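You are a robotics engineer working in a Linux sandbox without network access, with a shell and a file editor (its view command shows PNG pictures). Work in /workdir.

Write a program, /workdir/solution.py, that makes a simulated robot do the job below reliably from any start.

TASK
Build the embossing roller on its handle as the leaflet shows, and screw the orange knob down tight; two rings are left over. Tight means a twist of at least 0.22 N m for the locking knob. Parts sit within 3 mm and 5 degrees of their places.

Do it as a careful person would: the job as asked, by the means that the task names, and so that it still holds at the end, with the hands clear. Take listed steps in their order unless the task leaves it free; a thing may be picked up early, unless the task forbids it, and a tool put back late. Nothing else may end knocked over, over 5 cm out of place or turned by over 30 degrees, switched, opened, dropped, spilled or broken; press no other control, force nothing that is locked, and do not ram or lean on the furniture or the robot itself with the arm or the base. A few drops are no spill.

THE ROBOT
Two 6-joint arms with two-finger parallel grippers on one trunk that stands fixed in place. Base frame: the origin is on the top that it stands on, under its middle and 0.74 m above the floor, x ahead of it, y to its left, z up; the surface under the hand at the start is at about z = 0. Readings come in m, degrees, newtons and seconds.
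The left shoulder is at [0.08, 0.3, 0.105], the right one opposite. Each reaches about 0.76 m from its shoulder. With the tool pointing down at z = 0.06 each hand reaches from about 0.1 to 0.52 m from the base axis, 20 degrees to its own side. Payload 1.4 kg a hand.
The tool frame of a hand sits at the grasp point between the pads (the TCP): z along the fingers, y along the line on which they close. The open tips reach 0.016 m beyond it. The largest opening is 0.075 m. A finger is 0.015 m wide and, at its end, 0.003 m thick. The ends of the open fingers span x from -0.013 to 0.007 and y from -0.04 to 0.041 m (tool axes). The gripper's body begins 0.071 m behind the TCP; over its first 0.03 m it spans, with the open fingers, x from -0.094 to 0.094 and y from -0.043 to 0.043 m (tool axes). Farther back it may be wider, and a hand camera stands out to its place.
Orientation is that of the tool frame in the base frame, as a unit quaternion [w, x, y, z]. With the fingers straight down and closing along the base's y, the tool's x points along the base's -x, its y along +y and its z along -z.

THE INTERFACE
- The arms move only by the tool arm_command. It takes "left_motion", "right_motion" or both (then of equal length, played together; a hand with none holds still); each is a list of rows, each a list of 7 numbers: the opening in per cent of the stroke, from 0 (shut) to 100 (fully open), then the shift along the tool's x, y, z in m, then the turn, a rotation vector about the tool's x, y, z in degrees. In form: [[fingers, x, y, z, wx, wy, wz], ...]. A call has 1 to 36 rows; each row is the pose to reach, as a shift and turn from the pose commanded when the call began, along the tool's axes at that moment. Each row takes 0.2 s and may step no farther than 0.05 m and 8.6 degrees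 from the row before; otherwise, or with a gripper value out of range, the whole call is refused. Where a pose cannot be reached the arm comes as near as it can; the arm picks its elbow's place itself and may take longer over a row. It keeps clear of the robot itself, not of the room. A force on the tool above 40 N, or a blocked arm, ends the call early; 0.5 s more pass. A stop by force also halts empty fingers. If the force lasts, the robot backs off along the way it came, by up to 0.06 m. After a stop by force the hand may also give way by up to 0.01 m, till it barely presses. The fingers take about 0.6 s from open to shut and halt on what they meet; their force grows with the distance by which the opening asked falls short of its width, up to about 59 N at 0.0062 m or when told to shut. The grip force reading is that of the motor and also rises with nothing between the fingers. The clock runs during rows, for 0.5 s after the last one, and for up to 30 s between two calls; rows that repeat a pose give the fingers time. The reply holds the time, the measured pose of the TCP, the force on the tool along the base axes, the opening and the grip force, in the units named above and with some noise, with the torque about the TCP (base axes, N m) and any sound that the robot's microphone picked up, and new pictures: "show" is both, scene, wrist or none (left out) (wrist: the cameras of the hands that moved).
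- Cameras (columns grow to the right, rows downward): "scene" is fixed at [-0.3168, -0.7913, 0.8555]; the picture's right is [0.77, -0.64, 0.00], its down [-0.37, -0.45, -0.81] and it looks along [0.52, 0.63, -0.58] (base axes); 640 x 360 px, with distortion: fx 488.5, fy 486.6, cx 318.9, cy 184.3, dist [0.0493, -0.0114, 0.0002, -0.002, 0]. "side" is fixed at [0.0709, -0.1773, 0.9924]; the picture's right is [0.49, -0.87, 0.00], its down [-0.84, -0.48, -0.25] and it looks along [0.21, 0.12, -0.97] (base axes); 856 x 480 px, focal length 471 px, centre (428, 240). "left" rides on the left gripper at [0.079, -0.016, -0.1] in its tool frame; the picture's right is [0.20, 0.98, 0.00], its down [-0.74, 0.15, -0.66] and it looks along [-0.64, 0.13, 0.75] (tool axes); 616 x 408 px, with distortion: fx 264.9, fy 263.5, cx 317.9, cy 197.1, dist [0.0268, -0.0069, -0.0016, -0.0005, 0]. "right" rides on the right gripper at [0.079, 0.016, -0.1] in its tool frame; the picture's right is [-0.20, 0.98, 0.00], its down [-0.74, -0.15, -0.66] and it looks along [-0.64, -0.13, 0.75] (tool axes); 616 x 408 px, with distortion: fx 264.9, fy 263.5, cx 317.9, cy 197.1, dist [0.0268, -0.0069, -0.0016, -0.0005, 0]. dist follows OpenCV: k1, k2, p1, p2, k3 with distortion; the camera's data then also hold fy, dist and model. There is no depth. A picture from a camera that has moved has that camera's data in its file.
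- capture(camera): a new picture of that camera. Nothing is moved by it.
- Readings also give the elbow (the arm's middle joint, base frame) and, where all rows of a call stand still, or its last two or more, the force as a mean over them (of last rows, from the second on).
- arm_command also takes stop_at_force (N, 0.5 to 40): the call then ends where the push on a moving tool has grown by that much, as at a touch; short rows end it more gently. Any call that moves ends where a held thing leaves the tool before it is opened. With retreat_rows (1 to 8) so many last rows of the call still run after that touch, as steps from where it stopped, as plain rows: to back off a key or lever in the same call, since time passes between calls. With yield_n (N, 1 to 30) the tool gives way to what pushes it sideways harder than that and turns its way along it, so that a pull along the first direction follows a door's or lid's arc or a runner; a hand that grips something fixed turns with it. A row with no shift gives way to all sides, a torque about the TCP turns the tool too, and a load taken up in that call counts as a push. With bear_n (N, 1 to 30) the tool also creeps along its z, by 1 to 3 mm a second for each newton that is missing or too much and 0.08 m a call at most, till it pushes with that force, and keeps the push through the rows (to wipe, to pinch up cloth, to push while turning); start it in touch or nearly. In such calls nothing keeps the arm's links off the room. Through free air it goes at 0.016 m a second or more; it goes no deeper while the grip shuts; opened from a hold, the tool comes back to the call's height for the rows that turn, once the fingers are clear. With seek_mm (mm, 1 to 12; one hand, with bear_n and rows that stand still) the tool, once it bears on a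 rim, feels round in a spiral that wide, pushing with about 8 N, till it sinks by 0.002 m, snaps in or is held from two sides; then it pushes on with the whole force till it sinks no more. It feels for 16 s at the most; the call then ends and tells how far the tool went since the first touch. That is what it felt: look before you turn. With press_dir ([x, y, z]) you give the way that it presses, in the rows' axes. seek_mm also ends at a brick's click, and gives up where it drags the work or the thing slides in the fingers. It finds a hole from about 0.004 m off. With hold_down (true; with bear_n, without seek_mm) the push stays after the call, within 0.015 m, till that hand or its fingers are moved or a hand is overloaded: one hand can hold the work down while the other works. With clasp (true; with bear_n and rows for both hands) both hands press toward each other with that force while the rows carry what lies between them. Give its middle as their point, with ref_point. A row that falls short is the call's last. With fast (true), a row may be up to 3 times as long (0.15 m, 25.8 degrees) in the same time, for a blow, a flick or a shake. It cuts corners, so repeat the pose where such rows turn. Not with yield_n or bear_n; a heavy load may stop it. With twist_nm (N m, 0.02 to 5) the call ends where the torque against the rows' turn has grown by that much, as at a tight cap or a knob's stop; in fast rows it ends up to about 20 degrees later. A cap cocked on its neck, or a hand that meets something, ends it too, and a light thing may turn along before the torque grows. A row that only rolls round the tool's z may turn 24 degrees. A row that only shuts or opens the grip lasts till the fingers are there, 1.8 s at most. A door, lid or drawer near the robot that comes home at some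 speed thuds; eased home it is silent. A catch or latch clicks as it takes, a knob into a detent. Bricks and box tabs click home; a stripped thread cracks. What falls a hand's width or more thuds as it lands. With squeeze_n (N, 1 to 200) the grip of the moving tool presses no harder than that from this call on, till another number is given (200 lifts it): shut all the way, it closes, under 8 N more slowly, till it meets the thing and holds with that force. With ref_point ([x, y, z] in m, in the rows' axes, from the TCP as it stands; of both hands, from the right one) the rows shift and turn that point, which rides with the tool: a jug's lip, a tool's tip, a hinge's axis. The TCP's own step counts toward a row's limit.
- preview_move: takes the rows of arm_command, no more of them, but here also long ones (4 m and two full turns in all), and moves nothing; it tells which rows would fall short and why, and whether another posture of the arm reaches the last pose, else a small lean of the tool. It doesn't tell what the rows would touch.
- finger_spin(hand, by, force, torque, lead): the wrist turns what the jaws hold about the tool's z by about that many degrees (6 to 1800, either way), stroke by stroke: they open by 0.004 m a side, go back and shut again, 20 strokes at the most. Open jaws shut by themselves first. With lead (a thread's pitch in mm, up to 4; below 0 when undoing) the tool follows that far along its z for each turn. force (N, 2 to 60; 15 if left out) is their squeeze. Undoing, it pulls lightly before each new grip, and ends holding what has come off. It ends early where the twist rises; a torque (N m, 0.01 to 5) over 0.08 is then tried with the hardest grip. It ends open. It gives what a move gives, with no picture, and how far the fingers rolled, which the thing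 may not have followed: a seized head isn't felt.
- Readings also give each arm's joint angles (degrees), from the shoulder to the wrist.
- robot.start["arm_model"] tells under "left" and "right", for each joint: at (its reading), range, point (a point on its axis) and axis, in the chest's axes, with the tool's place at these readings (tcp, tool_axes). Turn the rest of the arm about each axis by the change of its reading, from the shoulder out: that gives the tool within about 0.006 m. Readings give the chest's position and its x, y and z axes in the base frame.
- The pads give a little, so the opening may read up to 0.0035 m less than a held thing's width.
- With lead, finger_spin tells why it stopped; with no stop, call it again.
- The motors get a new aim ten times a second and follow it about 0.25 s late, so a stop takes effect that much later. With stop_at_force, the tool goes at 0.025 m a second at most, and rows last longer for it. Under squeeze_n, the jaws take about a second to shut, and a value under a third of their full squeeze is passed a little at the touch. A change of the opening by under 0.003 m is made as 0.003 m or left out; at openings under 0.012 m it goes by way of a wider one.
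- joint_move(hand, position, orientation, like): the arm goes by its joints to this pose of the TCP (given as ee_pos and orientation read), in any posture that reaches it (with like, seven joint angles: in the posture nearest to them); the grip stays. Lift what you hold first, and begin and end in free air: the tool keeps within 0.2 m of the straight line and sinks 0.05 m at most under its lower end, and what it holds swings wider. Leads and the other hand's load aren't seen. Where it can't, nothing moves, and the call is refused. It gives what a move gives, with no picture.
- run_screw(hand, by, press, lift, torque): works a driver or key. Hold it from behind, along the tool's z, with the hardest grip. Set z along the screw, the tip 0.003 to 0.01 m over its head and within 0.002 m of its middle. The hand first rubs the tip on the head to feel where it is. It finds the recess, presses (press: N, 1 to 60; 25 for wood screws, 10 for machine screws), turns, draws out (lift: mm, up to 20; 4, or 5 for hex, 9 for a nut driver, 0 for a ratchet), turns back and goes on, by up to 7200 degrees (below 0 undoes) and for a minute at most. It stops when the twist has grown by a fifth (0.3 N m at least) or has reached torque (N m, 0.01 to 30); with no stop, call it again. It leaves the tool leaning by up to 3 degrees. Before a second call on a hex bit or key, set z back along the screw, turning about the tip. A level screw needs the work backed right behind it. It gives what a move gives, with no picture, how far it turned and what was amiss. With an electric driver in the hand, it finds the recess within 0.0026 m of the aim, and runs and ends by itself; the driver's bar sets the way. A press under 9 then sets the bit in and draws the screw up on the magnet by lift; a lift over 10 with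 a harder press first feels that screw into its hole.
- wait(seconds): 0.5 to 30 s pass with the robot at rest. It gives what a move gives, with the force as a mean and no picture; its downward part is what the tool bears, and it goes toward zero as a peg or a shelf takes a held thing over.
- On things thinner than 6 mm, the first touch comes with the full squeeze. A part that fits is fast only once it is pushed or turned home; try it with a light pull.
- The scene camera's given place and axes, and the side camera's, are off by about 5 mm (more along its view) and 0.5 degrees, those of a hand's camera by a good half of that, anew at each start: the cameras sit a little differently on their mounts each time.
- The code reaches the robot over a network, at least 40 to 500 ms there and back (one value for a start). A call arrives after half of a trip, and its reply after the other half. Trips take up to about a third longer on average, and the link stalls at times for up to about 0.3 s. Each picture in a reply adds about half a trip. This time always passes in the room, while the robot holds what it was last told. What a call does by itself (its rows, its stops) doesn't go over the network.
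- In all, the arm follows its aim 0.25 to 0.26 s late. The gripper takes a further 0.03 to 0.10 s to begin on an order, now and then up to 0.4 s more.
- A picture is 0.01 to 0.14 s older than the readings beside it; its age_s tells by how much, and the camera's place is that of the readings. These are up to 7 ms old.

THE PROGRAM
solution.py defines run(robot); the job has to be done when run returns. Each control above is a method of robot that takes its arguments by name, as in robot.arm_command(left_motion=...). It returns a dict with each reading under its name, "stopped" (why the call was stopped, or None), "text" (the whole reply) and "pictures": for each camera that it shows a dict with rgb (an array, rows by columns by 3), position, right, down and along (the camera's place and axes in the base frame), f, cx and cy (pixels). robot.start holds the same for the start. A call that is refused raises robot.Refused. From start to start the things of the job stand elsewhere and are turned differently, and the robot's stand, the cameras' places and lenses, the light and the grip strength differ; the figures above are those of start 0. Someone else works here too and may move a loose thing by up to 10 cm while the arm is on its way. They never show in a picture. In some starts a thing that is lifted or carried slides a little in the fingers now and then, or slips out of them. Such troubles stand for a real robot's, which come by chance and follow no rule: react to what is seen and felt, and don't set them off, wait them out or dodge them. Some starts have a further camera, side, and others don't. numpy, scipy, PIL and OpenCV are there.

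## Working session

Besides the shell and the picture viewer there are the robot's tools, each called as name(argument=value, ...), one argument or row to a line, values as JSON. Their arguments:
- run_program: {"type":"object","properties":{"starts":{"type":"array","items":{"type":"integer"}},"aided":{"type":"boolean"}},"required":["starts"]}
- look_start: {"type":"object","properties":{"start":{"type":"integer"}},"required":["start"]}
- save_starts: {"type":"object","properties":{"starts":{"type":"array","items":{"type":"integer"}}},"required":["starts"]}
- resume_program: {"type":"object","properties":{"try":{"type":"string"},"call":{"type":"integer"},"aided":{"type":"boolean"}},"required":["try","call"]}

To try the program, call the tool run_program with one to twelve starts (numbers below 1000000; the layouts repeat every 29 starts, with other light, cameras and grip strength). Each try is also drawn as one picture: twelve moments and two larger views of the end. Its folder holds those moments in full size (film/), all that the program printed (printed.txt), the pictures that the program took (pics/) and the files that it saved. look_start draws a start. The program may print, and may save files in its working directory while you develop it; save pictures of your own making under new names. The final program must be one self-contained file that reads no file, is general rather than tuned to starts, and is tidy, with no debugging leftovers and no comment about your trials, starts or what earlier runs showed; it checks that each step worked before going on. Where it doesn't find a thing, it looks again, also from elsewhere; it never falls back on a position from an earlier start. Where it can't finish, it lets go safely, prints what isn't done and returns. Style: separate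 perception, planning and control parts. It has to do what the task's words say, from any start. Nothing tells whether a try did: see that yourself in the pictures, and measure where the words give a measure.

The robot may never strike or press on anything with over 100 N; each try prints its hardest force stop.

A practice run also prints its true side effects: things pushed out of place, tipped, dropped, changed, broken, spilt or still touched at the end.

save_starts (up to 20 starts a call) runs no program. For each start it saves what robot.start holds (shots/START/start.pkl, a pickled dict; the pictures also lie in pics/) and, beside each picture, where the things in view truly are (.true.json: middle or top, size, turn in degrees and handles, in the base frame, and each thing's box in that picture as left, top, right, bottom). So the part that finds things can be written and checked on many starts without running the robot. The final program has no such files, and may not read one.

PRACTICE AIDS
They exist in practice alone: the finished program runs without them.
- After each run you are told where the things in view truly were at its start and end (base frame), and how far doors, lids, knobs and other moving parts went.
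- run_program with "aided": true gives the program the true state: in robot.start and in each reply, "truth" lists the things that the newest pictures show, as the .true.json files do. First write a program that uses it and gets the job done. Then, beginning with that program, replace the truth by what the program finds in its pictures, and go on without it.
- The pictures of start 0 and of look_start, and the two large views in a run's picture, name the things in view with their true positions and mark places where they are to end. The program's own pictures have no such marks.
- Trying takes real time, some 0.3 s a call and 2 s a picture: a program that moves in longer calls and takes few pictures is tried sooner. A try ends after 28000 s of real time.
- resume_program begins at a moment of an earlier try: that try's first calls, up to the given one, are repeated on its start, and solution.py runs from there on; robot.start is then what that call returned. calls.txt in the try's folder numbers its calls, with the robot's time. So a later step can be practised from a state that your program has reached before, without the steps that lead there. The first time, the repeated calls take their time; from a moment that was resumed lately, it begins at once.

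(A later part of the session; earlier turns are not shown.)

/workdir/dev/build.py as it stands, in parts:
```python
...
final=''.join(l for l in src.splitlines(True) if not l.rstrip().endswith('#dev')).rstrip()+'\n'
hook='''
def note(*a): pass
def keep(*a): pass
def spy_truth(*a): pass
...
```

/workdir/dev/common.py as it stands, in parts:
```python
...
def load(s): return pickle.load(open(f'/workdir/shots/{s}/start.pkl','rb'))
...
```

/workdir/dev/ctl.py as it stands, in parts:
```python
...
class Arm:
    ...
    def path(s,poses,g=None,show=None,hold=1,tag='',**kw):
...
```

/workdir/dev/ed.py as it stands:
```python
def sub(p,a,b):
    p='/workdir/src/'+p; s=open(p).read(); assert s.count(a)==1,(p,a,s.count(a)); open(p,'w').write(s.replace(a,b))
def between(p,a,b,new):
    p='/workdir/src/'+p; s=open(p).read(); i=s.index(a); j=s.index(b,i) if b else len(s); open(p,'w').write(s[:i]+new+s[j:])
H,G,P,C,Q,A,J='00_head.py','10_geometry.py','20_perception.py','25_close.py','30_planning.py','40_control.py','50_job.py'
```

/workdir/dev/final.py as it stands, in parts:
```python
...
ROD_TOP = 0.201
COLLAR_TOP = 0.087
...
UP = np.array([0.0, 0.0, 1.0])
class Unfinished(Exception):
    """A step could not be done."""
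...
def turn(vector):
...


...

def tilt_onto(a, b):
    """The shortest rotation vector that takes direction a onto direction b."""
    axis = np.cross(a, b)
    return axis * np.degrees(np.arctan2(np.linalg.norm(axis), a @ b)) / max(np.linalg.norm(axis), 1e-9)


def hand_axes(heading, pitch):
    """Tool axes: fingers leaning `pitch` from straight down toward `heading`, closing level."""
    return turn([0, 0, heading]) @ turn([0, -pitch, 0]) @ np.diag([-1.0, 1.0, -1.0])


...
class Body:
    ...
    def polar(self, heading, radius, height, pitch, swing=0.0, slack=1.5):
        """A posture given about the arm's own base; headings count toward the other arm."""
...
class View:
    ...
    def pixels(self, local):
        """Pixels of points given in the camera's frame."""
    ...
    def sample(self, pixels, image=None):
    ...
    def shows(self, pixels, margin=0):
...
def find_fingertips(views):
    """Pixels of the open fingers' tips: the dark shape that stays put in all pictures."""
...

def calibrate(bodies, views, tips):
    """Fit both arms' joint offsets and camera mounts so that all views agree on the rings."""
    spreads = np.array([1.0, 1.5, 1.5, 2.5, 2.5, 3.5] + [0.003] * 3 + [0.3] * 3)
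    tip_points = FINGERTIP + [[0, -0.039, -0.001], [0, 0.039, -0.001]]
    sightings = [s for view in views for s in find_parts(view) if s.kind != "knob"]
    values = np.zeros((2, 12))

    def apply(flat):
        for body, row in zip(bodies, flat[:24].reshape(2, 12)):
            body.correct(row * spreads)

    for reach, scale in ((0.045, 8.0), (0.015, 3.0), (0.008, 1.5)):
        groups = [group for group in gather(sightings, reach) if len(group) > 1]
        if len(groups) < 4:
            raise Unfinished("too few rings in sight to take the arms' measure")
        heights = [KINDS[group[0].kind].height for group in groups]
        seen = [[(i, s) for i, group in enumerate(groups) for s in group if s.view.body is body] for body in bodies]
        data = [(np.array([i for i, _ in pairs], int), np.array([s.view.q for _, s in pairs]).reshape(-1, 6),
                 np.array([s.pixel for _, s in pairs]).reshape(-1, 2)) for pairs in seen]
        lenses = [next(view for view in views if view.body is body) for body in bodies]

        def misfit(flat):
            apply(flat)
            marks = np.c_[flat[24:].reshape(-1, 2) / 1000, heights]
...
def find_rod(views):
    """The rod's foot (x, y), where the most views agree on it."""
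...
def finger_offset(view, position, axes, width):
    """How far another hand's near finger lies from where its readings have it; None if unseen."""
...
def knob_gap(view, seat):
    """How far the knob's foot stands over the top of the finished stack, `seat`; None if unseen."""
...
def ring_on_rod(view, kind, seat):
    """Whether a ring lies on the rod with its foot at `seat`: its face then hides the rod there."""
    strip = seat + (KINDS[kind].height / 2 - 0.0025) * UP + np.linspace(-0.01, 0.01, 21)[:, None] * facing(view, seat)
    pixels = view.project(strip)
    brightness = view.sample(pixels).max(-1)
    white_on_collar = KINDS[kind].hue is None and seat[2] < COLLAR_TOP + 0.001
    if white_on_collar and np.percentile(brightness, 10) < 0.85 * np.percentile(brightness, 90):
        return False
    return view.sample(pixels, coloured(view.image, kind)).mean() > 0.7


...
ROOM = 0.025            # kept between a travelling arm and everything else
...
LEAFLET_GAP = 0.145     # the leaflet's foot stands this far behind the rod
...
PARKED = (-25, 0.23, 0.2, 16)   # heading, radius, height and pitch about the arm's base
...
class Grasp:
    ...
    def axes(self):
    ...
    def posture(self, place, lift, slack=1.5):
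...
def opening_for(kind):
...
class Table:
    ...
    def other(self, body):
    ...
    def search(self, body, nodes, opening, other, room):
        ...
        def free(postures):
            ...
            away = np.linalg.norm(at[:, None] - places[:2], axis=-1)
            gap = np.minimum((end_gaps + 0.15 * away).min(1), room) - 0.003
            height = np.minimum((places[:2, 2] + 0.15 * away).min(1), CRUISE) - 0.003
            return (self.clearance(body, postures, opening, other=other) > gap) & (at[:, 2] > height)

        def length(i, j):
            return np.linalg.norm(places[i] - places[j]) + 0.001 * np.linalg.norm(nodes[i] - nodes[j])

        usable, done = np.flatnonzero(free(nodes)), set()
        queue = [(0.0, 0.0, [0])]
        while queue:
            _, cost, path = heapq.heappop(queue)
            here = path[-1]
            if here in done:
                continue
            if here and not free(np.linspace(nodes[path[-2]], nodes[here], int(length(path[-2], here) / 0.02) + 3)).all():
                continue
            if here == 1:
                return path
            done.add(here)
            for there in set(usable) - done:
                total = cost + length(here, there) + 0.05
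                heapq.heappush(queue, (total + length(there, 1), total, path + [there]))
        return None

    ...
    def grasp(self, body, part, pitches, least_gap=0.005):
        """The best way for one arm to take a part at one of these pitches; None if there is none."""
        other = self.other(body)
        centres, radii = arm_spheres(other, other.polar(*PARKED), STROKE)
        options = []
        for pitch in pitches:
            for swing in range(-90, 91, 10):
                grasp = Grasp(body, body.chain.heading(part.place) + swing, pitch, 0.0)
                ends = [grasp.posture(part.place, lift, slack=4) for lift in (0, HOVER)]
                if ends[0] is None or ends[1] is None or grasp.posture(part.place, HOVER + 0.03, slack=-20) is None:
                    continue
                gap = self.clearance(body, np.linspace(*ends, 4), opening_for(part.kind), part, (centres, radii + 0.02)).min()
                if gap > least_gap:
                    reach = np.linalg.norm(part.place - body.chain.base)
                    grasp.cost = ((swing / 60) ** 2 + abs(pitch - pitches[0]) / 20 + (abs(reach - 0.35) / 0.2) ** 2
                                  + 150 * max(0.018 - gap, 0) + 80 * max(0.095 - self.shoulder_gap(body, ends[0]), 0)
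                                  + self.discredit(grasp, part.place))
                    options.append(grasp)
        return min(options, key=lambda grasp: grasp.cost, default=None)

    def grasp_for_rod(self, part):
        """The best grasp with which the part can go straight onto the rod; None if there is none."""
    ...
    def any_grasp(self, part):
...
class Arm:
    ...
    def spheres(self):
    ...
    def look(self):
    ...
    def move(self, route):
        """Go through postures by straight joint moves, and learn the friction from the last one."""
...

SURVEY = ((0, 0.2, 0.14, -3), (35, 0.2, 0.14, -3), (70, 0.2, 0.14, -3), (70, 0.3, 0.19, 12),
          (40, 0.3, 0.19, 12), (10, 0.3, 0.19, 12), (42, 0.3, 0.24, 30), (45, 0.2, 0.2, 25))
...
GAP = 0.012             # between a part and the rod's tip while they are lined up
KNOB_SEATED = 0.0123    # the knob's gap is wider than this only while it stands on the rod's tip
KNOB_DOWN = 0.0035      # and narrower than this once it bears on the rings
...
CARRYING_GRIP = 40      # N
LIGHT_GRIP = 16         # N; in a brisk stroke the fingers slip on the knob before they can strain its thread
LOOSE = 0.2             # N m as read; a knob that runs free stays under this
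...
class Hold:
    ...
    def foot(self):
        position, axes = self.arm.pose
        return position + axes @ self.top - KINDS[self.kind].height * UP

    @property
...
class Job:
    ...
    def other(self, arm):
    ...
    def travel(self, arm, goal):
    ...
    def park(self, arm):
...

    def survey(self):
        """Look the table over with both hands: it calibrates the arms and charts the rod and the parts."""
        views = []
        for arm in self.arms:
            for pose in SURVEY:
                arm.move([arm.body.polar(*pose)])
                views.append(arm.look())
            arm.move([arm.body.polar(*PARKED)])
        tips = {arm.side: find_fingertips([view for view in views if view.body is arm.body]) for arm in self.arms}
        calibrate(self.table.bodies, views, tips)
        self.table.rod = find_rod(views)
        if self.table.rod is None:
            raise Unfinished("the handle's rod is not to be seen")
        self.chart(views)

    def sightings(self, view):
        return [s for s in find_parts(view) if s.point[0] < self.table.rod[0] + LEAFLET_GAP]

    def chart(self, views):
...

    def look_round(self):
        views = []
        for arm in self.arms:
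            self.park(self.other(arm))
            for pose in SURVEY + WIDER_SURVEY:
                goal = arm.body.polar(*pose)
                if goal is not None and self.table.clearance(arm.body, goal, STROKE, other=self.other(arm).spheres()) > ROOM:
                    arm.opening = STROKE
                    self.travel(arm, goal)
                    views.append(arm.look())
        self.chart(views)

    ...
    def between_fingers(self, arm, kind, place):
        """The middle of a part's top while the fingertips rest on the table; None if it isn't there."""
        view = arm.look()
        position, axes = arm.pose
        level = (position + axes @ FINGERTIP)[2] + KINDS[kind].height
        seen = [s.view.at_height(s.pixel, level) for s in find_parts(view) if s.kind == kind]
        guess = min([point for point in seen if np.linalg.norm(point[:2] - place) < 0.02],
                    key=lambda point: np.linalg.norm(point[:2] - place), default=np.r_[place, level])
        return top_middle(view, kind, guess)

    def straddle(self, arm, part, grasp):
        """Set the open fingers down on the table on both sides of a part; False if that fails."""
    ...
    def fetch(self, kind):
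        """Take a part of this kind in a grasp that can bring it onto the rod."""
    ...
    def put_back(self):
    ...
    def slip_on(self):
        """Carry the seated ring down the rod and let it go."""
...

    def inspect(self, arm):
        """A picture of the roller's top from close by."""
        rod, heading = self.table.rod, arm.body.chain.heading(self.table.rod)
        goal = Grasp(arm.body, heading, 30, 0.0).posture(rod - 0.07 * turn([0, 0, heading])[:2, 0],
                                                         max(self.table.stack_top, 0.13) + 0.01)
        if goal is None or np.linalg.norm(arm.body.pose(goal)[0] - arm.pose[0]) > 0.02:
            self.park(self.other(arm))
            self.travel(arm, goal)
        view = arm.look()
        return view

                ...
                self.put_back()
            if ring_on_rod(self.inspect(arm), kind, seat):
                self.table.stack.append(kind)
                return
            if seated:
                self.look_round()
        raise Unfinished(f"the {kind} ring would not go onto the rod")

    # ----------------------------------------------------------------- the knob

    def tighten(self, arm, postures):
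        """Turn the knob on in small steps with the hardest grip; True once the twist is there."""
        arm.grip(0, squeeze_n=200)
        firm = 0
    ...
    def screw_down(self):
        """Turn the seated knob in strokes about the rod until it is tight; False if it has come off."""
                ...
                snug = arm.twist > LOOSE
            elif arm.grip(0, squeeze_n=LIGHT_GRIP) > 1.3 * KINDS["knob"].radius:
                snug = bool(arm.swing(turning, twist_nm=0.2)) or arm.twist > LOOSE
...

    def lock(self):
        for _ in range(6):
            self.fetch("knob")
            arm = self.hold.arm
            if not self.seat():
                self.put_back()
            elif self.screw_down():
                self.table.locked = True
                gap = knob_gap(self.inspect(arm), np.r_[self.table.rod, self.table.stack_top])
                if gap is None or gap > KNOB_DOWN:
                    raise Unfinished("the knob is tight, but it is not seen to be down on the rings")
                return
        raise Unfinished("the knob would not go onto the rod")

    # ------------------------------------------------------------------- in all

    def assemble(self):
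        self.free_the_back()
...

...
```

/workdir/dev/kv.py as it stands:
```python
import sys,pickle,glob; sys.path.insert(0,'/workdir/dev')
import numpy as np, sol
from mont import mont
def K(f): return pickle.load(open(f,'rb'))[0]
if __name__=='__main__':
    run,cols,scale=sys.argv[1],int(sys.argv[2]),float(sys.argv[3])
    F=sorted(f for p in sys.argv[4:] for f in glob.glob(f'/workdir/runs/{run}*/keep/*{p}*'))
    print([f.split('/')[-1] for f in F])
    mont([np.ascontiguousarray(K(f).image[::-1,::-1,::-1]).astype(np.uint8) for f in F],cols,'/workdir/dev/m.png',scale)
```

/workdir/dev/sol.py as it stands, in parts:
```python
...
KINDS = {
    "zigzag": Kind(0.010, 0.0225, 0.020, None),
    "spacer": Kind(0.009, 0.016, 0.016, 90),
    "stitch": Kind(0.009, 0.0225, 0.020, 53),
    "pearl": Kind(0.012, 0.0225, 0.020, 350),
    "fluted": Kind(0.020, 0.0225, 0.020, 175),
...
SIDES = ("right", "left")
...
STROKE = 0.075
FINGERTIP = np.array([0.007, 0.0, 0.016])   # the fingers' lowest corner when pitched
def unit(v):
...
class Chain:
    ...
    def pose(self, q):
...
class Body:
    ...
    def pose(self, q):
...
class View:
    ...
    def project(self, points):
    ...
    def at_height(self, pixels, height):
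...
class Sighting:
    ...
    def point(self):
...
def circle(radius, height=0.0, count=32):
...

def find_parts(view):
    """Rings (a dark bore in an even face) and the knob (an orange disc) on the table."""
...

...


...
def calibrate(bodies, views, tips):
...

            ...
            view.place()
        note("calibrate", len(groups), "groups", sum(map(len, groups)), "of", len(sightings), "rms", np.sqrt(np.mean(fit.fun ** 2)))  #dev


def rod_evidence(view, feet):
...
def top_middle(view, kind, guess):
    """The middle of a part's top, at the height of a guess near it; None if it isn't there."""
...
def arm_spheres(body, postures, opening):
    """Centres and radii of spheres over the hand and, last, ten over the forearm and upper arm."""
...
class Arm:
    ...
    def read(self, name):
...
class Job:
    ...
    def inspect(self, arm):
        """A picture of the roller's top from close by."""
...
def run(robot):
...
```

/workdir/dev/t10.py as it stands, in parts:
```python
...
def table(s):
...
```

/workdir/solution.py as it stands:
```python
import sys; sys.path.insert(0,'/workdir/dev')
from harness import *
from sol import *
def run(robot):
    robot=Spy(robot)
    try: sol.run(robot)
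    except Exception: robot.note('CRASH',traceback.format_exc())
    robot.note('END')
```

```bash
cd /workdir/dev; cat > z14.py <<'EOF'
from kv import *
from sol import *
import cv2
ims=[]
for f in sys.argv[1:]:
    v,T=pickle.load(open('/workdir/runs/'+f,'rb'))
    v=v[0] if isinstance(v,tuple) else v
    im=v.image.astype(np.uint8).copy()
    for t in T or []:
        if 'ring' in t['name'] or 'knob' in t['name']:
            p=v.project(np.array(t['centre'])+[0,0,t['size'][2]/2] if 'size' in t else np.array(t['centre']))
            cv2.circle(im,tuple(int(x) for x in p),2,(255,0,0),-1)
    print(f,[(t['name'],t['centre']) for t in T if 'pearl' in t['name']], [(s.kind,s.point.round(3)) for s in find_parts(v)])
    ims.append(im)
while len(ims)%2: ims.append(ims[0]*0)
cv2.imwrite('m.png',np.vstack([np.hstack(ims[i:i+2]) for i in range(0,len(ims),2)])[...,::-1])
EOF
python3 z14.py 023_start89/keep/0261_low_pearl.pkl 023_start89/keep/0276_low_pearl.pkl 023_start89/keep/0292_low_pearl.pkl 023_start89/keep/0250_hover_pearl.pkl
```

```text
023_start89/keep/0261_low_pearl.pkl [('pearl ring', [0.335, 0.04, 0.121]), ('pearl ring', [0.272, 0.029, 0.006])] [('knob', array([0.197, 0.061, 0.024]))]
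023_start89/keep/0276_low_pearl.pkl [('pearl ring', [0.335, 0.04, 0.121]), ('pearl ring', [0.272, 0.029, 0.006])] []
023_start89/keep/0292_low_pearl.pkl [('pearl ring', [0.335, 0.04, 0.121]), ('pearl ring', [0.272, 0.029, 0.006])] [('knob', array([0.198, 0.06 , 0.024]))]
023_start89/keep/0250_hover_pearl.pkl [('pearl ring', [0.335, 0.04, 0.121]), ('pearl ring', [0.272, 0.029, 0.006])] [('pearl', array([0.267, 0.028, 0.012]))]
```

View /workdir/dev/m.png

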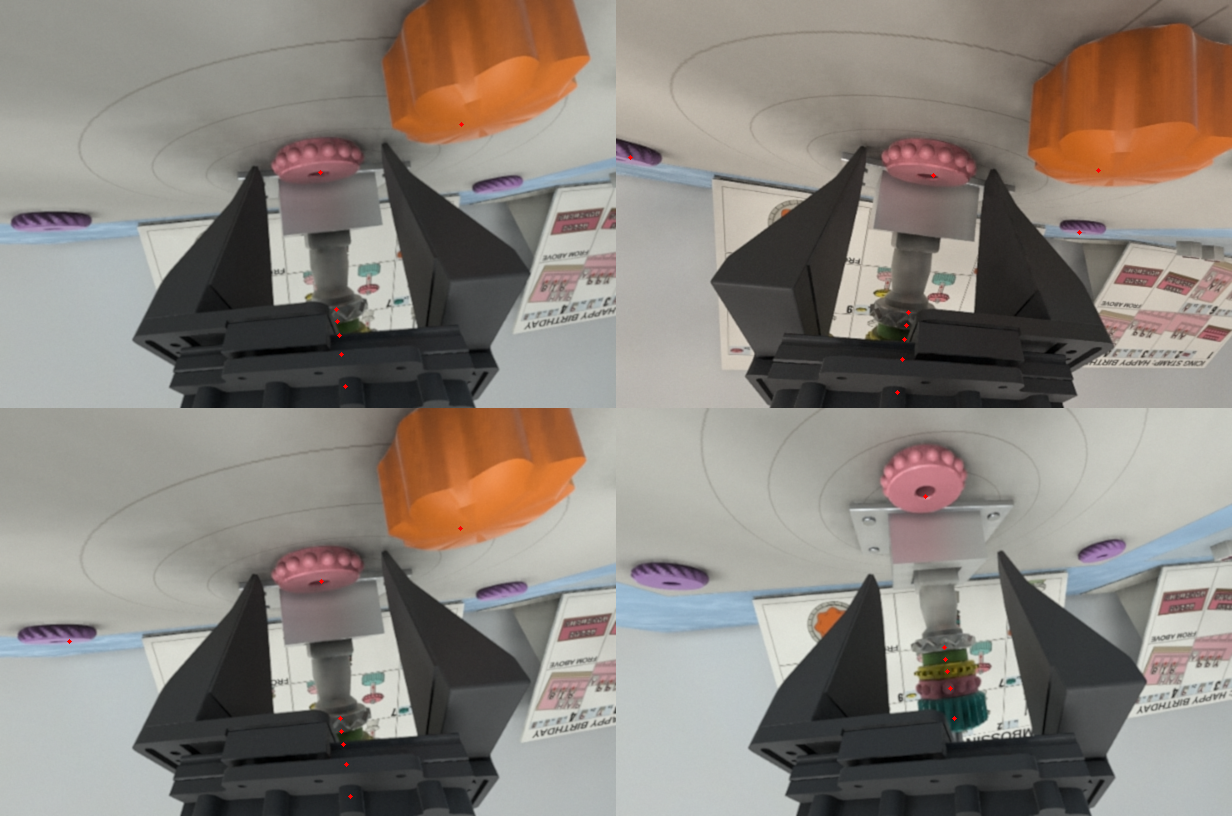

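```bash
cd /workdir/dev; cat > an13.py <<'EOF'
from kv import *
from sol import *
import re,collections
rows=[]
for d in sorted(d for p in sys.argv[1:] for d in glob.glob(f'/workdir/runs/{p}*')):
    L=open(d+'/dev.txt').read().split('\n'); F=None; run=[]
    for l in L:
        m=re.match(r'\[(\d+) t\d+\] (.*)',l)
        if not m: continue
        n,l=int(m[1]),m[2]
        if l.startswith('sink'): F=[float(x) for x in l.split('[')[1].strip(']').split()]
        if l.startswith('touch z'):
            f=glob.glob(f'{d}/keep/{n:04d}_low_*')
            if not f: continue
            v,T=pickle.load(open(f[0],'rb')); b=v.body
            p,A=b.pose(v.q); z=(p+A@FINGERTIP)[2]
            c,r=arm_spheres(b,v.q-b.offsets,STROKE)
            own=np.min(np.linalg.norm(c[0,:-10,:2]-b.chain.base,axis=1)-r[:-10])
            oth=np.min(np.linalg.norm(c[0,:-10,:2]-b.chain.base*[1,-1],axis=1)-r[:-10])
            trunk=np.min(np.linalg.norm(c[0,:-10,:2],axis=1)-r[:-10])
            miss=[float(x) for x in l.split('[')[1].strip(']').split()]
            run.append([d.split('/')[-1],n,b.side,z*1e3,F[2],own*1e3,oth*1e3,trunk*1e3,np.linalg.norm(miss),np.degrees(np.arccos(-A[2,2]))])
    for s in SIDES:
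        zs=[r[3] for r in run if r[2]==s]
        for r in run:
            if r[2]==s: rows.append(r+[r[3]-np.median(zs)])
print(len(rows))
for r in rows:
    if r[-1]>5.5 or r[5]<85: print(*[f'{x:.1f}' if isinstance(x,float) else x for x in r])
EOF
echo "run call side z Fz own other trunk miss pitch dz"; python3 an13.py 021 022 023
```

```text
run call side z Fz own other trunk miss pitch dz
561
021_start61 347 left 10.8 6.2 403.2 125.9 181.9 8.1 30.3 5.7
021_start61 355 left 10.8 5.0 394.9 125.8 174.8 2.0 30.3 5.7
021_start61 435 left 4.1 9.3 66.7 543.1 312.4 2.2 29.6 -0.9
021_start69 424 right 10.0 4.5 401.4 106.3 172.7 12.1 28.2 7.3
021_start69 432 right 9.7 3.7 391.6 107.7 165.6 1.6 28.0 7.0
021_start77 271 right 0.8 9.0 72.6 457.5 176.7 1.8 29.0 -1.6
021_start77 410 right 10.0 1.3 344.4 143.1 162.2 10.4 28.3 7.6
021_start77 486 right 1.2 9.9 73.6 566.9 299.0 2.0 29.0 -1.2
021_start78 43 right 10.6 1.3 354.0 388.2 304.0 3.9 17.0 6.0
022_start61 537 left 4.0 7.4 71.2 543.9 314.1 1.8 29.8 0.0
022_start61 577 left 9.9 5.7 254.0 148.8 67.4 8.2 30.2 5.9
022_start67 496 left 23.4 1.1 382.8 64.7 102.8 22.5 29.3 12.8
022_start78 121 right 12.6 2.1 276.7 181.6 132.6 18.5 27.7 7.6
022_start87 248 left 5.6 4.0 286.2 108.5 68.8 9.9 30.3 5.5
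022_start91 621 left 5.1 8.2 84.2 466.4 265.7 1.5 29.1 0.6
022_start93 272 left -0.4 11.5 81.7 589.8 348.5 0.4 27.9 -0.5
022_start93 349 left 0.1 9.8 84.1 478.4 260.9 1.7 27.7 0.0
022_start94 273 left 3.0 10.7 78.9 542.9 286.8 7.0 28.4 0.0
022_start94 282 left 2.9 10.8 79.5 536.1 280.2 0.5 28.0 -0.0
022_start94 479 left 5.5 8.7 57.0 431.5 167.6 3.5 10.0 2.6
023_start104 362 left 0.6 13.0 82.6 523.9 265.7 2.5 27.9 -0.3
023_start106 253 right 0.5 7.7 71.7 458.1 176.9 1.1 28.3 -0.2
023_start106 443 right 0.7 10.8 73.3 568.9 301.1 0.7 28.8 -0.0
023_start109 305 right 10.1 1.4 71.5 417.2 179.3 18.4 29.7 6.3
023_start109 316 right 11.0 -1.0 67.5 413.3 173.0 5.5 29.6 7.3
023_start109 324 right 10.9 1.5 65.8 413.1 170.9 0.6 29.7 7.1
023_start112 398 left 1.1 11.3 84.2 491.3 282.9 4.3 29.9 -0.1
023_start89 427 left 6.3 8.8 63.6 472.9 191.1 0.7 8.2 0.0
023_start99 177 right 2.6 10.6 79.4 509.0 250.9 2.9 27.7 0.3
```

```bash
cd /workdir/dev; grep -c "NOT BETWEEN" ../runs/02[123]*/dev.txt | grep -v ":0"; cat > an14.py <<'EOF'
from kv import *
from sol import *
import re,collections,inspect
src=inspect.getsource(find_parts).replace('< -0.3','< -0.18').replace('def find_parts','def find_parts2'); exec(src,sol.__dict__)
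R=[]
for f in sorted(f for p in sys.argv[1:] for f in glob.glob(f'/workdir/runs/{p}*/keep/*low_*')):
    kind=f.split('_')[-1][:-4]
    v,T=pickle.load(open(f,'rb')); p,A=v.body.pose(v.q); pitch=np.degrees(np.arccos(-A[2,2]))
    if pitch<33 or kind=='knob': continue
    tip=p+A@FINGERTIP; level=tip[2]+KINDS[kind].height
    out=[]
    for fn in (find_parts,sol.find_parts2):
        s=[x.view.at_height(x.pixel,level) for x in fn(v) if x.kind==kind]; s=[x for x in s if np.linalg.norm(x[:2]-tip[:2])<.025]
        out.append(None if not s else round(float((s[0]-tip)@unit(A[:,2]*[1,1,0])*1e3),1))
    h=unit(A[:,2]*[1,1,0]); tr=[]
    for a in (-.012,-.006,0,.006,.012):
        t=top_middle(v,kind,np.r_[tip[:2],level]+a*h); tr.append(None if t is None else round(float((t-tip)@h*1e3),1))
    st=-unit(np.r_[tip[:2],level]-v.position)[2]
    print(f[14:].replace('/keep/',' ')[:-4],f'{pitch:.0f} {st:.2f}',out,tr)
EOF
python3 an14.py 022 023 | head -70
```

```text
../runs/021_start61/dev.txt:1
../runs/021_start76/dev.txt:1
../runs/021_start85/dev.txt:1
../runs/022_start100/dev.txt:1
../runs/022_start61/dev.txt:2
../runs/022_start67/dev.txt:1
../runs/022_start91/dev.txt:1
../runs/022_start94/dev.txt:1
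../runs/022_start97/dev.txt:1
../runs/023_start110/dev.txt:1
../runs/023_start89/dev.txt:2
022_start85 0393_low_zigzag 34 0.33 [-7.3, -7.3] [-7.6, -7.3, None, None, None]
022_start85 0403_low_zigzag 35 0.32 [None, None] [None, None, -0.1, 0.1, None]
022_start85 0405_low_zigzag 35 0.32 [None, None] [None, None, 0.1, 0.1, None]
023_start89 0261_low_pearl 39 0.25 [None, None] [None, -2.2, None, None, None]
023_start89 0276_low_pearl 40 0.23 [None, None] [-5.9, -5.3, None, None, None]
023_start89 0292_low_pearl 39 0.25 [None, None] [None, -1.2, 0.4, None, None]
023_start89 0294_low_pearl 39 0.25 [None, None] [None, -1.6, None, None, None]
023_start96 0126_low_spacer 33 0.34 [-0.7, -0.7] [None, None, -0.8, None, None]
023_start96 0128_low_spacer 33 0.34 [-0.4, -0.4] [None, -0.5, -0.4, -0.2, None]
023_start99 0218_low_fluted 33 0.30 [None, 0.6] [None, -0.1, 0.7, 0.8, None]
023_start99 0220_low_fluted 33 0.30 [None, 1.5] [None, None, 1.6, 1.6, None]
023_start99 0309_low_stitch 34 0.37 [-1.0, -1.0] [None, -1.0, -0.9, None, None]
023_start99 0311_low_stitch 34 0.37 [-0.3, -0.3] [None, -0.6, -0.3, 0.0, None]
023_start99 0386_low_zigzag 39 0.28 [None, -6.0] [-6.2, -6.0, -5.8, None, None]
023_start99 0396_low_zigzag 39 0.28 [None, 0.4] [None, -0.1, 0.4, 0.8, None]
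023_start99 0398_low_zigzag 39 0.28 [None, 1.4] [None, None, 1.5, 1.6, None]
```

```bash
cd /workdir/dev; cat > an15.py <<'EOF'
from kv import *
from sol import *
import re
for d in sorted(d for p in sys.argv[1:] for d in glob.glob(f'/workdir/runs/{p}*')):
  for l in open(d+'/dev.txt'):
    if 'NOT BETWEEN' not in l: continue
    n=int(l[1:].split()[0]); f=glob.glob(f'{d}/keep/{n:04d}_low_*')[0]
    kind=f.split('_')[-1][:-4]
    v,T=pickle.load(open(f,'rb')); p,A=v.body.pose(v.q); pitch=np.degrees(np.arccos(-A[2,2]))
    tip=p+A@FINGERTIP; level=tip[2]+KINDS[kind].height
    h=unit(A[:,2]*[1,1,0]); tr=[]
    for a in (0,-.004,.004,-.008,.008,-.012,.012):
        t=top_middle(v,kind,np.r_[tip[:2],level]+a*h); tr.append(None if t is None else round(float((t-tip)@h*1e3),1))
    tt=sorted([(np.array(t['centre'])-tip)[:2]*1e3 for t in T if kind in t['name']],key=np.linalg.norm)[:1]
    print(f[14:].replace('/keep/',' ')[:-4],f'{pitch:.0f} z{tip[2]*1e3:.0f}',np.round(tt),tr)
EOF
python3 an15.py 021 022 023
```

```text
021_start61 0046_low_zigzag 28 z5 [[7. 2.]] [None, -5.8, None, -5.8, None, None, None]
021_start76 0245_low_fluted 30 z4 [[ 65. -11.]] [None, None, None, -7.6, None, None, None]
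021_start85 0089_low_spacer 30 z-1 [[-68.  10.]] [None, None, None, None, None, None, None]
022_start100 0437_low_zigzag 28 z5 [[-22. -63.]] [None, None, None, None, None, None, None]
022_start61 0046_low_zigzag 28 z5 [[7. 2.]] [-5.5, -5.6, None, -5.6, None, None, None]
022_start61 0332_low_stitch 30 z11 [[ 74. -24.]] [None, None, None, None, None, None, None]
022_start67 0503_low_spacer 32 z49 [[ 42. -17.]] [None, None, None, None, None, None, None]
022_start91 0046_low_zigzag 28 z5 [[ 2. -3.]] [-4.6, -4.7, None, -4.7, None, None, None]
022_start94 0464_low_zigzag 33 z35 [[ 2. -4.]] [None, None, None, None, None, None, None]
022_start97 0366_low_zigzag 29 z35 [[ 2. -9.]] [None, None, None, None, None, None, None]
023_start110 0359_low_spacer 28 z2 [[-15.  80.]] [None, None, None, None, None, None, None]
023_start89 0261_low_pearl 39 z4 [[7. 2.]] [None, -1.5, None, -2.8, None, None, None]
023_start89 0276_low_pearl 40 z4 [[4. 4.]] [None, None, None, -5.7, None, -5.9, None]
```

```bash
cd /workdir/dev; cp -r ../src src_bak_023; cat > e_6.py <<'EOF'
from ed import *
sub(J,'LIGHT_GRIP = 16         # N; in a brisk stroke the fingers slip on the knob before they can strain its thread',
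      'TURNING_GRIP = 24       # N; in a brisk stroke the fingers slip on the knob before they can strain its thread')
sub(J,'squeeze_n=LIGHT_GRIP','squeeze_n=TURNING_GRIP')
# several guesses along the line of sight
sub(J,'''        return top_middle(view, kind, guess)

    def straddle''','''        ahead = unit((guess - view.position) * [1, 1, 0])
        tops = (top_middle(view, kind, guess + step * ahead) for step in (0, -0.004, 0.004, -0.008, 0.008))
        return next((top for top in tops if top is not None), None)

    def straddle''')
# a second survey from elsewhere
between(J,'    def survey(self):','    def sightings(self, view):','''    def survey(self):
        """Look the table over with both hands: it calibrates the arms and charts the rod and the parts."""
        views = []
        for aside in (0, 15):
            for arm in self.arms:
                for heading, *rest in SURVEY:
                    arm.move([arm.body.polar(heading - aside, *rest)])
                    views.append(arm.look())
                arm.move([arm.body.polar(*PARKED)])
            keep("survey", views)  #dev
            if calibrate(self.table.bodies, views):
                self.table.rod = find_rod(views)
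            if self.table.rod is not None:
                return self.chart(views)
        raise Unfinished("the rings and the handle's rod are not to be seen")

''')
sub(P,'''def calibrate(bodies, views, tips):
    """Fit both arms' joint offsets and camera mounts so that all views agree on the rings."""
''','''def calibrate(bodies, views):
    """Fit both arms' joint offsets and camera mounts so that all views agree on the rings; False if too few show."""
    tips = {body.side: find_fingertips([view for view in views if view.body is body]) for body in bodies}
''')
sub(P,'''            raise Unfinished("too few rings in sight to take the arms' measure")
''','''            return False
''')
sub(P,'''np.sqrt(np.mean(fit.fun ** 2)))  #dev
''','''np.sqrt(np.mean(fit.fun ** 2)))  #dev
    return True
''')
# a second look at the roller from the other hand
between(J,'    def inspect(self, arm):','    # ----------------------------------------------------------------- the knob','''    def close_ups(self, arms):
        """Pictures of the roller's top from close by, from one hand after the other."""
        for arm in arms:
            heading = arm.body.chain.heading(self.table.rod)
            place = self.table.rod - 0.07 * turn([0, 0, heading])[:2, 0]
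            goal = Grasp(arm.body, heading, 30, 0.0).posture(place, max(self.table.stack_top, 0.13) + 0.01)
            if goal is None:
                continue
            if np.linalg.norm(arm.body.pose(goal)[0] - arm.pose[0]) > 0.02:
                self.park(self.other(arm))
                self.travel(arm, goal)
            note("close up", arm.side)  #dev
            yield arm.look()

    def mount(self, kind):
        """Bring a ring of this kind onto the rod, and see that it lies on the stack."""
        for _ in range(6):
            self.fetch(kind)
            arm, seat = self.hold.arm, np.r_[self.table.rod, self.table.stack_top]
            seated = self.seat()
            if seated:
                self.slip_on()
            else:
                self.put_back()
            if any(ring_on_rod(view, kind, seat) for view in self.close_ups([arm] + seated * [self.other(arm)])):
                self.table.stack.append(kind)
                note("MOUNTED", kind, spy_truth(kind))  #dev
                return
            if seated:
                self.look_round()
        raise Unfinished(f"the {kind} ring would not go onto the rod")

''')
between(J,'    def lock(self):','    # ------------------------------------------------------------------- in all','''    def lock(self):
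        """Bring the knob onto the rod, screw it tight, and see that it bears on the rings."""
        seat = np.r_[self.table.rod, self.table.stack_top]
        for _ in range(6):
            self.fetch("knob")
            arm = self.hold.arm
            if not self.seat():
                self.put_back()
            elif self.screw_down():
                self.table.locked = True
                gaps = (knob_gap(view, seat) for view in self.close_ups([arm, self.other(arm)]))
                if any(gap is not None and gap < KNOB_DOWN for gap in gaps):
                    return
                raise Unfinished("the knob is tight, but it is not seen to be down on the rings")
        raise Unfinished("the knob would not go onto the rod")

''')
EOF
python3 e_6.py; python3 build.py; awk 'length>120 {print FILENAME": "FNR": "length}' final.py; python3 -m pyflakes final.py 2>&1 | head -3; python3 - <<'EOF'
import ast,re,collections
s=open('/workdir/dev/final.py').read(); t=ast.parse(s)
names=[n.name for n in ast.walk(t) if isinstance(n,(ast.FunctionDef,ast.ClassDef))]+[x.id for n in t.body if isinstance(n,ast.Assign) for x in n.targets]
print([n for n in names if len(re.findall(r'\b'+n+r'\b',s))<2])
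for f in ast.walk(t):
    if isinstance(f,ast.FunctionDef):
        st={n.id for n in ast.walk(f) if isinstance(n,ast.Name) and isinstance(n.ctx,ast.Store)}|{a.arg for a in f.args.args}
        ld={n.id for n in ast.walk(f) if isinstance(n,ast.Name) and isinstance(n.ctx,ast.Load)}
        if st-ld-{'_','self'}: print(f.name,st-ld-{'_','self'})
print(len(s.splitlines()))
EOF
ls ../shots | wc -l; ls ../shots/1 ../shots/1/pics
```

```text
final.py: 400: 121
final.py: 535: 124
final.py: 649: 123
final.py: 704: 122
final.py: 743: 126
final.py: 978: 122
final.py: 1023: 127
final.py: 1095: 125
final.py: 1221: 122
final.py: 1236: 122
final.py: 1237: 128
python3.13: No module named pyflakes
['tilt_onto', 'run']
1463
40
../shots/1:
pics
start.pkl

../shots/1/pics:
000_left.json
000_left.png
000_left.true.json
000_right.json
000_right.png
000_right.true.json
000_scene.json
000_scene.png
000_scene.true.json
000_side.json
000_side.png
000_side.true.json
```

```bash
cd /workdir/dev; grep -c "close_ups" ../src/50_job.py; for n in 400 535 649 704 743 978 1023 1095 1221 1236 1237; do sed -n "${n}p" final.py; done; python3 - <<'EOF'
import json,glob
t=json.load(open('/workdir/shots/1/pics/000_scene.true.json'))
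T=t if isinstance(t,list) else t.get('things',t)
print([x for x in T if 'leaflet' in x['name']])
EOF
ls ../runs | grep -E "^02[123]" | tr '\n' ' '
```

```text
3
                terms.append((lens.pixels((tip_points - body.mount[0]) @ body.mount[1]) - tips[body.side]).ravel() / 0.2)
    score = np.mean([view.sample(view.project(seam + (steps[:, None, None] + rise) * UP), contrast).mean(-1) * np.sign(rise)
        columns += [(*self.rod, radius, 0, top) for radius, top in ((0.037, 0.036), (0.016, COLLAR_TOP), (0.007, ROD_TOP))]
            if here and not free(np.linspace(nodes[path[-2]], nodes[here], int(length(path[-2], here) / 0.02) + 3)).all():
                gap = self.clearance(body, np.linspace(*ends, 4), opening_for(part.kind), part, (centres, radii + 0.02)).min()
WIDER_SURVEY = ((95, 0.22, 0.16, 0), (88, 0.4, 0.2, 28), (20, 0.42, 0.2, 30), (-30, 0.32, 0.19, 15), (-35, 0.22, 0.16, 0))
        return None if seen is None else seen + 0.0016 * unit(axes[:, 2] * [1, 1, 0])    # rings sit farther out than they look
                if goal is not None and self.table.clearance(arm.body, goal, STROKE, other=self.other(arm).spheres()) > ROOM:
            near = [part for part in built.parts if part.kind != "rope" and np.linalg.norm(part.place - built.rod) < 0.13]
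            direct = [(grasp.cost, part, grasp, self.pick) for part in parts if (grasp := self.table.grasp_for_rod(part))]
            relayed = [(grasp.cost + 2, part, grasp, self.bring_out) for part in parts if (grasp := self.table.any_grasp(part))]
[]
021_start50 021_start61 021_start63 021_start67 021_start69 021_start73 021_start76 021_start77 021_start78 021_start82 021_start85 021_start86 022_start100 022_start50 022_start61 022_start67 022_start78 022_start85 022_start86 022_start87 022_start91 022_start93 022_start94 022_start97 023_start101 023_start103 023_start104 023_start106 023_start109 023_start110 023_start112 023_start113 023_start115 023_start89 023_start96 023_start99 
```

```bash
cd /workdir/dev; cat > e_7.py <<'EOF'
from ed import *
between(G,'def tilt_onto(a, b):','def hand_axes','')
sub(P,'''                terms.append((lens.pixels((tip_points - body.mount[0]) @ body.mount[1]) - tips[body.side]).ravel() / 0.2)
''','''                error = lens.pixels((tip_points - body.mount[0]) @ body.mount[1]) - tips[body.side]
                terms.append(error.ravel() / 0.2)
''')
sub(C,'''    score = np.mean([view.sample(view.project(seam + (steps[:, None, None] + rise) * UP), contrast).mean(-1) * np.sign(rise)
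                     for rise in (-0.002, -0.001, 0.001, 0.002)], 0)
''','''    lines = seam + steps[:, None, None] * UP
    score = np.mean([view.sample(view.project(lines + rise * UP), contrast).mean(-1) * np.sign(rise)
                     for rise in (-0.002, -0.001, 0.001, 0.002)], 0)
''')
sub(Q,'''        columns += [(*self.rod, radius, 0, top) for radius, top in ((0.037, 0.036), (0.016, COLLAR_TOP), (0.007, ROD_TOP))]
''','''        columns += [(*self.rod, 0.037, 0, 0.036), (*self.rod, 0.016, 0, COLLAR_TOP), (*self.rod, 0.007, 0, ROD_TOP)]
''')
sub(Q,'''        usable, done = np.flatnonzero(free(nodes)), set()
''','''        def passable(i, j):
            return free(np.linspace(nodes[i], nodes[j], int(length(i, j) / 0.02) + 3)).all()

        usable, done = np.flatnonzero(free(nodes)), set()
''')
sub(Q,'''            if here in done:
                continue
            if here and not free(np.linspace(nodes[path[-2]], nodes[here], int(length(path[-2], here) / 0.02) + 3)).all():
                continue
''','''            if here in done or (here and not passable(path[-2], here)):
                continue
''')
sub(Q,'''        centres, radii = arm_spheres(other, other.polar(*PARKED), STROKE)
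        options = []
''','''        centres, radii = arm_spheres(other, other.polar(*PARKED), STROKE)
        parked, options = (centres, radii + 0.02), []
''')
sub(Q,'''opening_for(part.kind), part, (centres, radii + 0.02)).min()''','''opening_for(part.kind), part, parked).min()''')
sub(J,'''WIDER_SURVEY = ((95, 0.22, 0.16, 0), (88, 0.4, 0.2, 28), (20, 0.42, 0.2, 30), (-30, 0.32, 0.19, 15), (-35, 0.22, 0.16, 0))
''','''WIDER_SURVEY = ((95, 0.22, 0.16, 0), (88, 0.4, 0.2, 28), (20, 0.42, 0.2, 30),
                (-30, 0.32, 0.19, 15), (-35, 0.22, 0.16, 0))
''')
sub(J,'''SURVEY = ((0, 0.2, 0.14, -3)''','''# places to look from: heading, radius, height and pitch about the arm's base
SURVEY = ((0, 0.2, 0.14, -3)''')
sub(J,'''unit(axes[:, 2] * [1, 1, 0])    # rings sit farther out than they look''','''unit(axes[:, 2] * [1, 1, 0])''')
sub(J,'''        position, axes = self.arm.pose
        seen = finger_offset(view, position, axes, self.width)
        return None if seen is None else seen + 0.0016 * unit''','''        position, axes = self.arm.pose
        seen = finger_offset(view, position, axes, self.width)
        return None if seen is None else seen + RING_AHEAD * unit''')
sub(J,'''KNOB_SEATED =''','''RING_AHEAD = 0.0016     # a held ring lies this much farther out than the finger's outline has it
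KNOB_SEATED =''')
sub(J,'''    def look_round(self):
        views = []
        for arm in self.arms:
            self.park(self.other(arm))
''','''    def look_round(self):
        """Chart the parts anew, from more places."""
        views = []
        for arm in self.arms:
            self.park(self.other(arm))
            other = self.other(arm).spheres()
''')
sub(J,'''STROKE, other=self.other(arm).spheres()) > ROOM:''','''STROKE, other=other) > ROOM:''')
sub(J,'''            near = [part for part in built.parts if part.kind != "rope" and np.linalg.norm(part.place - built.rod) < 0.13]
''','''            near = [part for part in built.parts
                    if part.kind != "rope" and np.linalg.norm(part.place - built.rod) < 0.13]
''')
sub(J,'''            direct = [(grasp.cost, part, grasp, self.pick) for part in parts if (grasp := self.table.grasp_for_rod(part))]
            relayed = [(grasp.cost + 2, part, grasp, self.bring_out) for part in parts if (grasp := self.table.any_grasp(part))]
''','''            direct = [(grasp.cost, part, grasp, self.pick)
                      for part in parts if (grasp := self.table.grasp_for_rod(part))]
            relayed = [(grasp.cost + 2, part, grasp, self.bring_out)
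                       for part in parts if (grasp := self.table.any_grasp(part))]
''')
sub(J,'''            if any(ring_on_rod(view, kind, seat) for view in self.close_ups([arm] + seated * [self.other(arm)])):
''','''            views = self.close_ups([arm, self.other(arm)] if seated else [arm])
            if any(ring_on_rod(view, kind, seat) for view in views):
''')
EOF
python3 e_7.py; python3 build.py; awk 'length>120 {print FILENAME": "FNR": "length}' final.py; python3 -c "import final"; grep -n -E "note\(|keep\(|spy|ck\(\)|traceback" final.py
cat > z15.py <<'EOF'
from kv import *
from sol import *
import cv2
tiles={}
for f in sorted(glob.glob('/workdir/runs/0[12]*/keep/*survey*')):
    s=int(f.split('start')[1].split('/')[0])%29
    if s in tiles: continue
    try: V,T=pickle.load(open(f,'rb'))
    except Exception as e: continue
    rod=find_rod(V)
    if rod is None: continue
    u,w=np.meshgrid(np.linspace(.2,-.2,300),np.linspace(.3,0,225))
    pts=np.stack([rod[0]+LEAFLET_GAP+.01+w*np.sin(np.arctan(.5)),rod[1]+u,w*np.cos(np.arctan(.5))],-1)
    best=max(V,key=lambda v:(v.shows(v.project(pts[::15,::15]))&((pts[::15,::15]-v.position)@v.axes[:,2]>0)).mean())
    im=best.sample(best.project(pts)).astype(np.uint8).copy(); cv2.putText(im,str(s),(4,18),0,.6,(255,0,0),2); tiles[s]=im
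print(sorted(tiles))
ims=[tiles[k] for k in sorted(tiles)]
while len(ims)%6: ims.append(ims[0]*0)
cv2.imwrite('m.png',np.vstack([np.hstack(ims[i:i+6]) for i in range(0,len(ims),6)])[...,::-1])
EOF
timeout 500 python3 z15.py
```

```text
1360:                self.put_back()
1417:                self.put_back()
1429:        self.free_the_back()
1432:        self.lock()
1451:                self.put_back()
[0, 1, 2, 3, 4, 5, 6, 7, 8, 9, 10, 11, 12, 13, 14, 15, 16, 17, 18, 19, 20, 21, 22, 23, 24, 25, 26, 27, 28]
```

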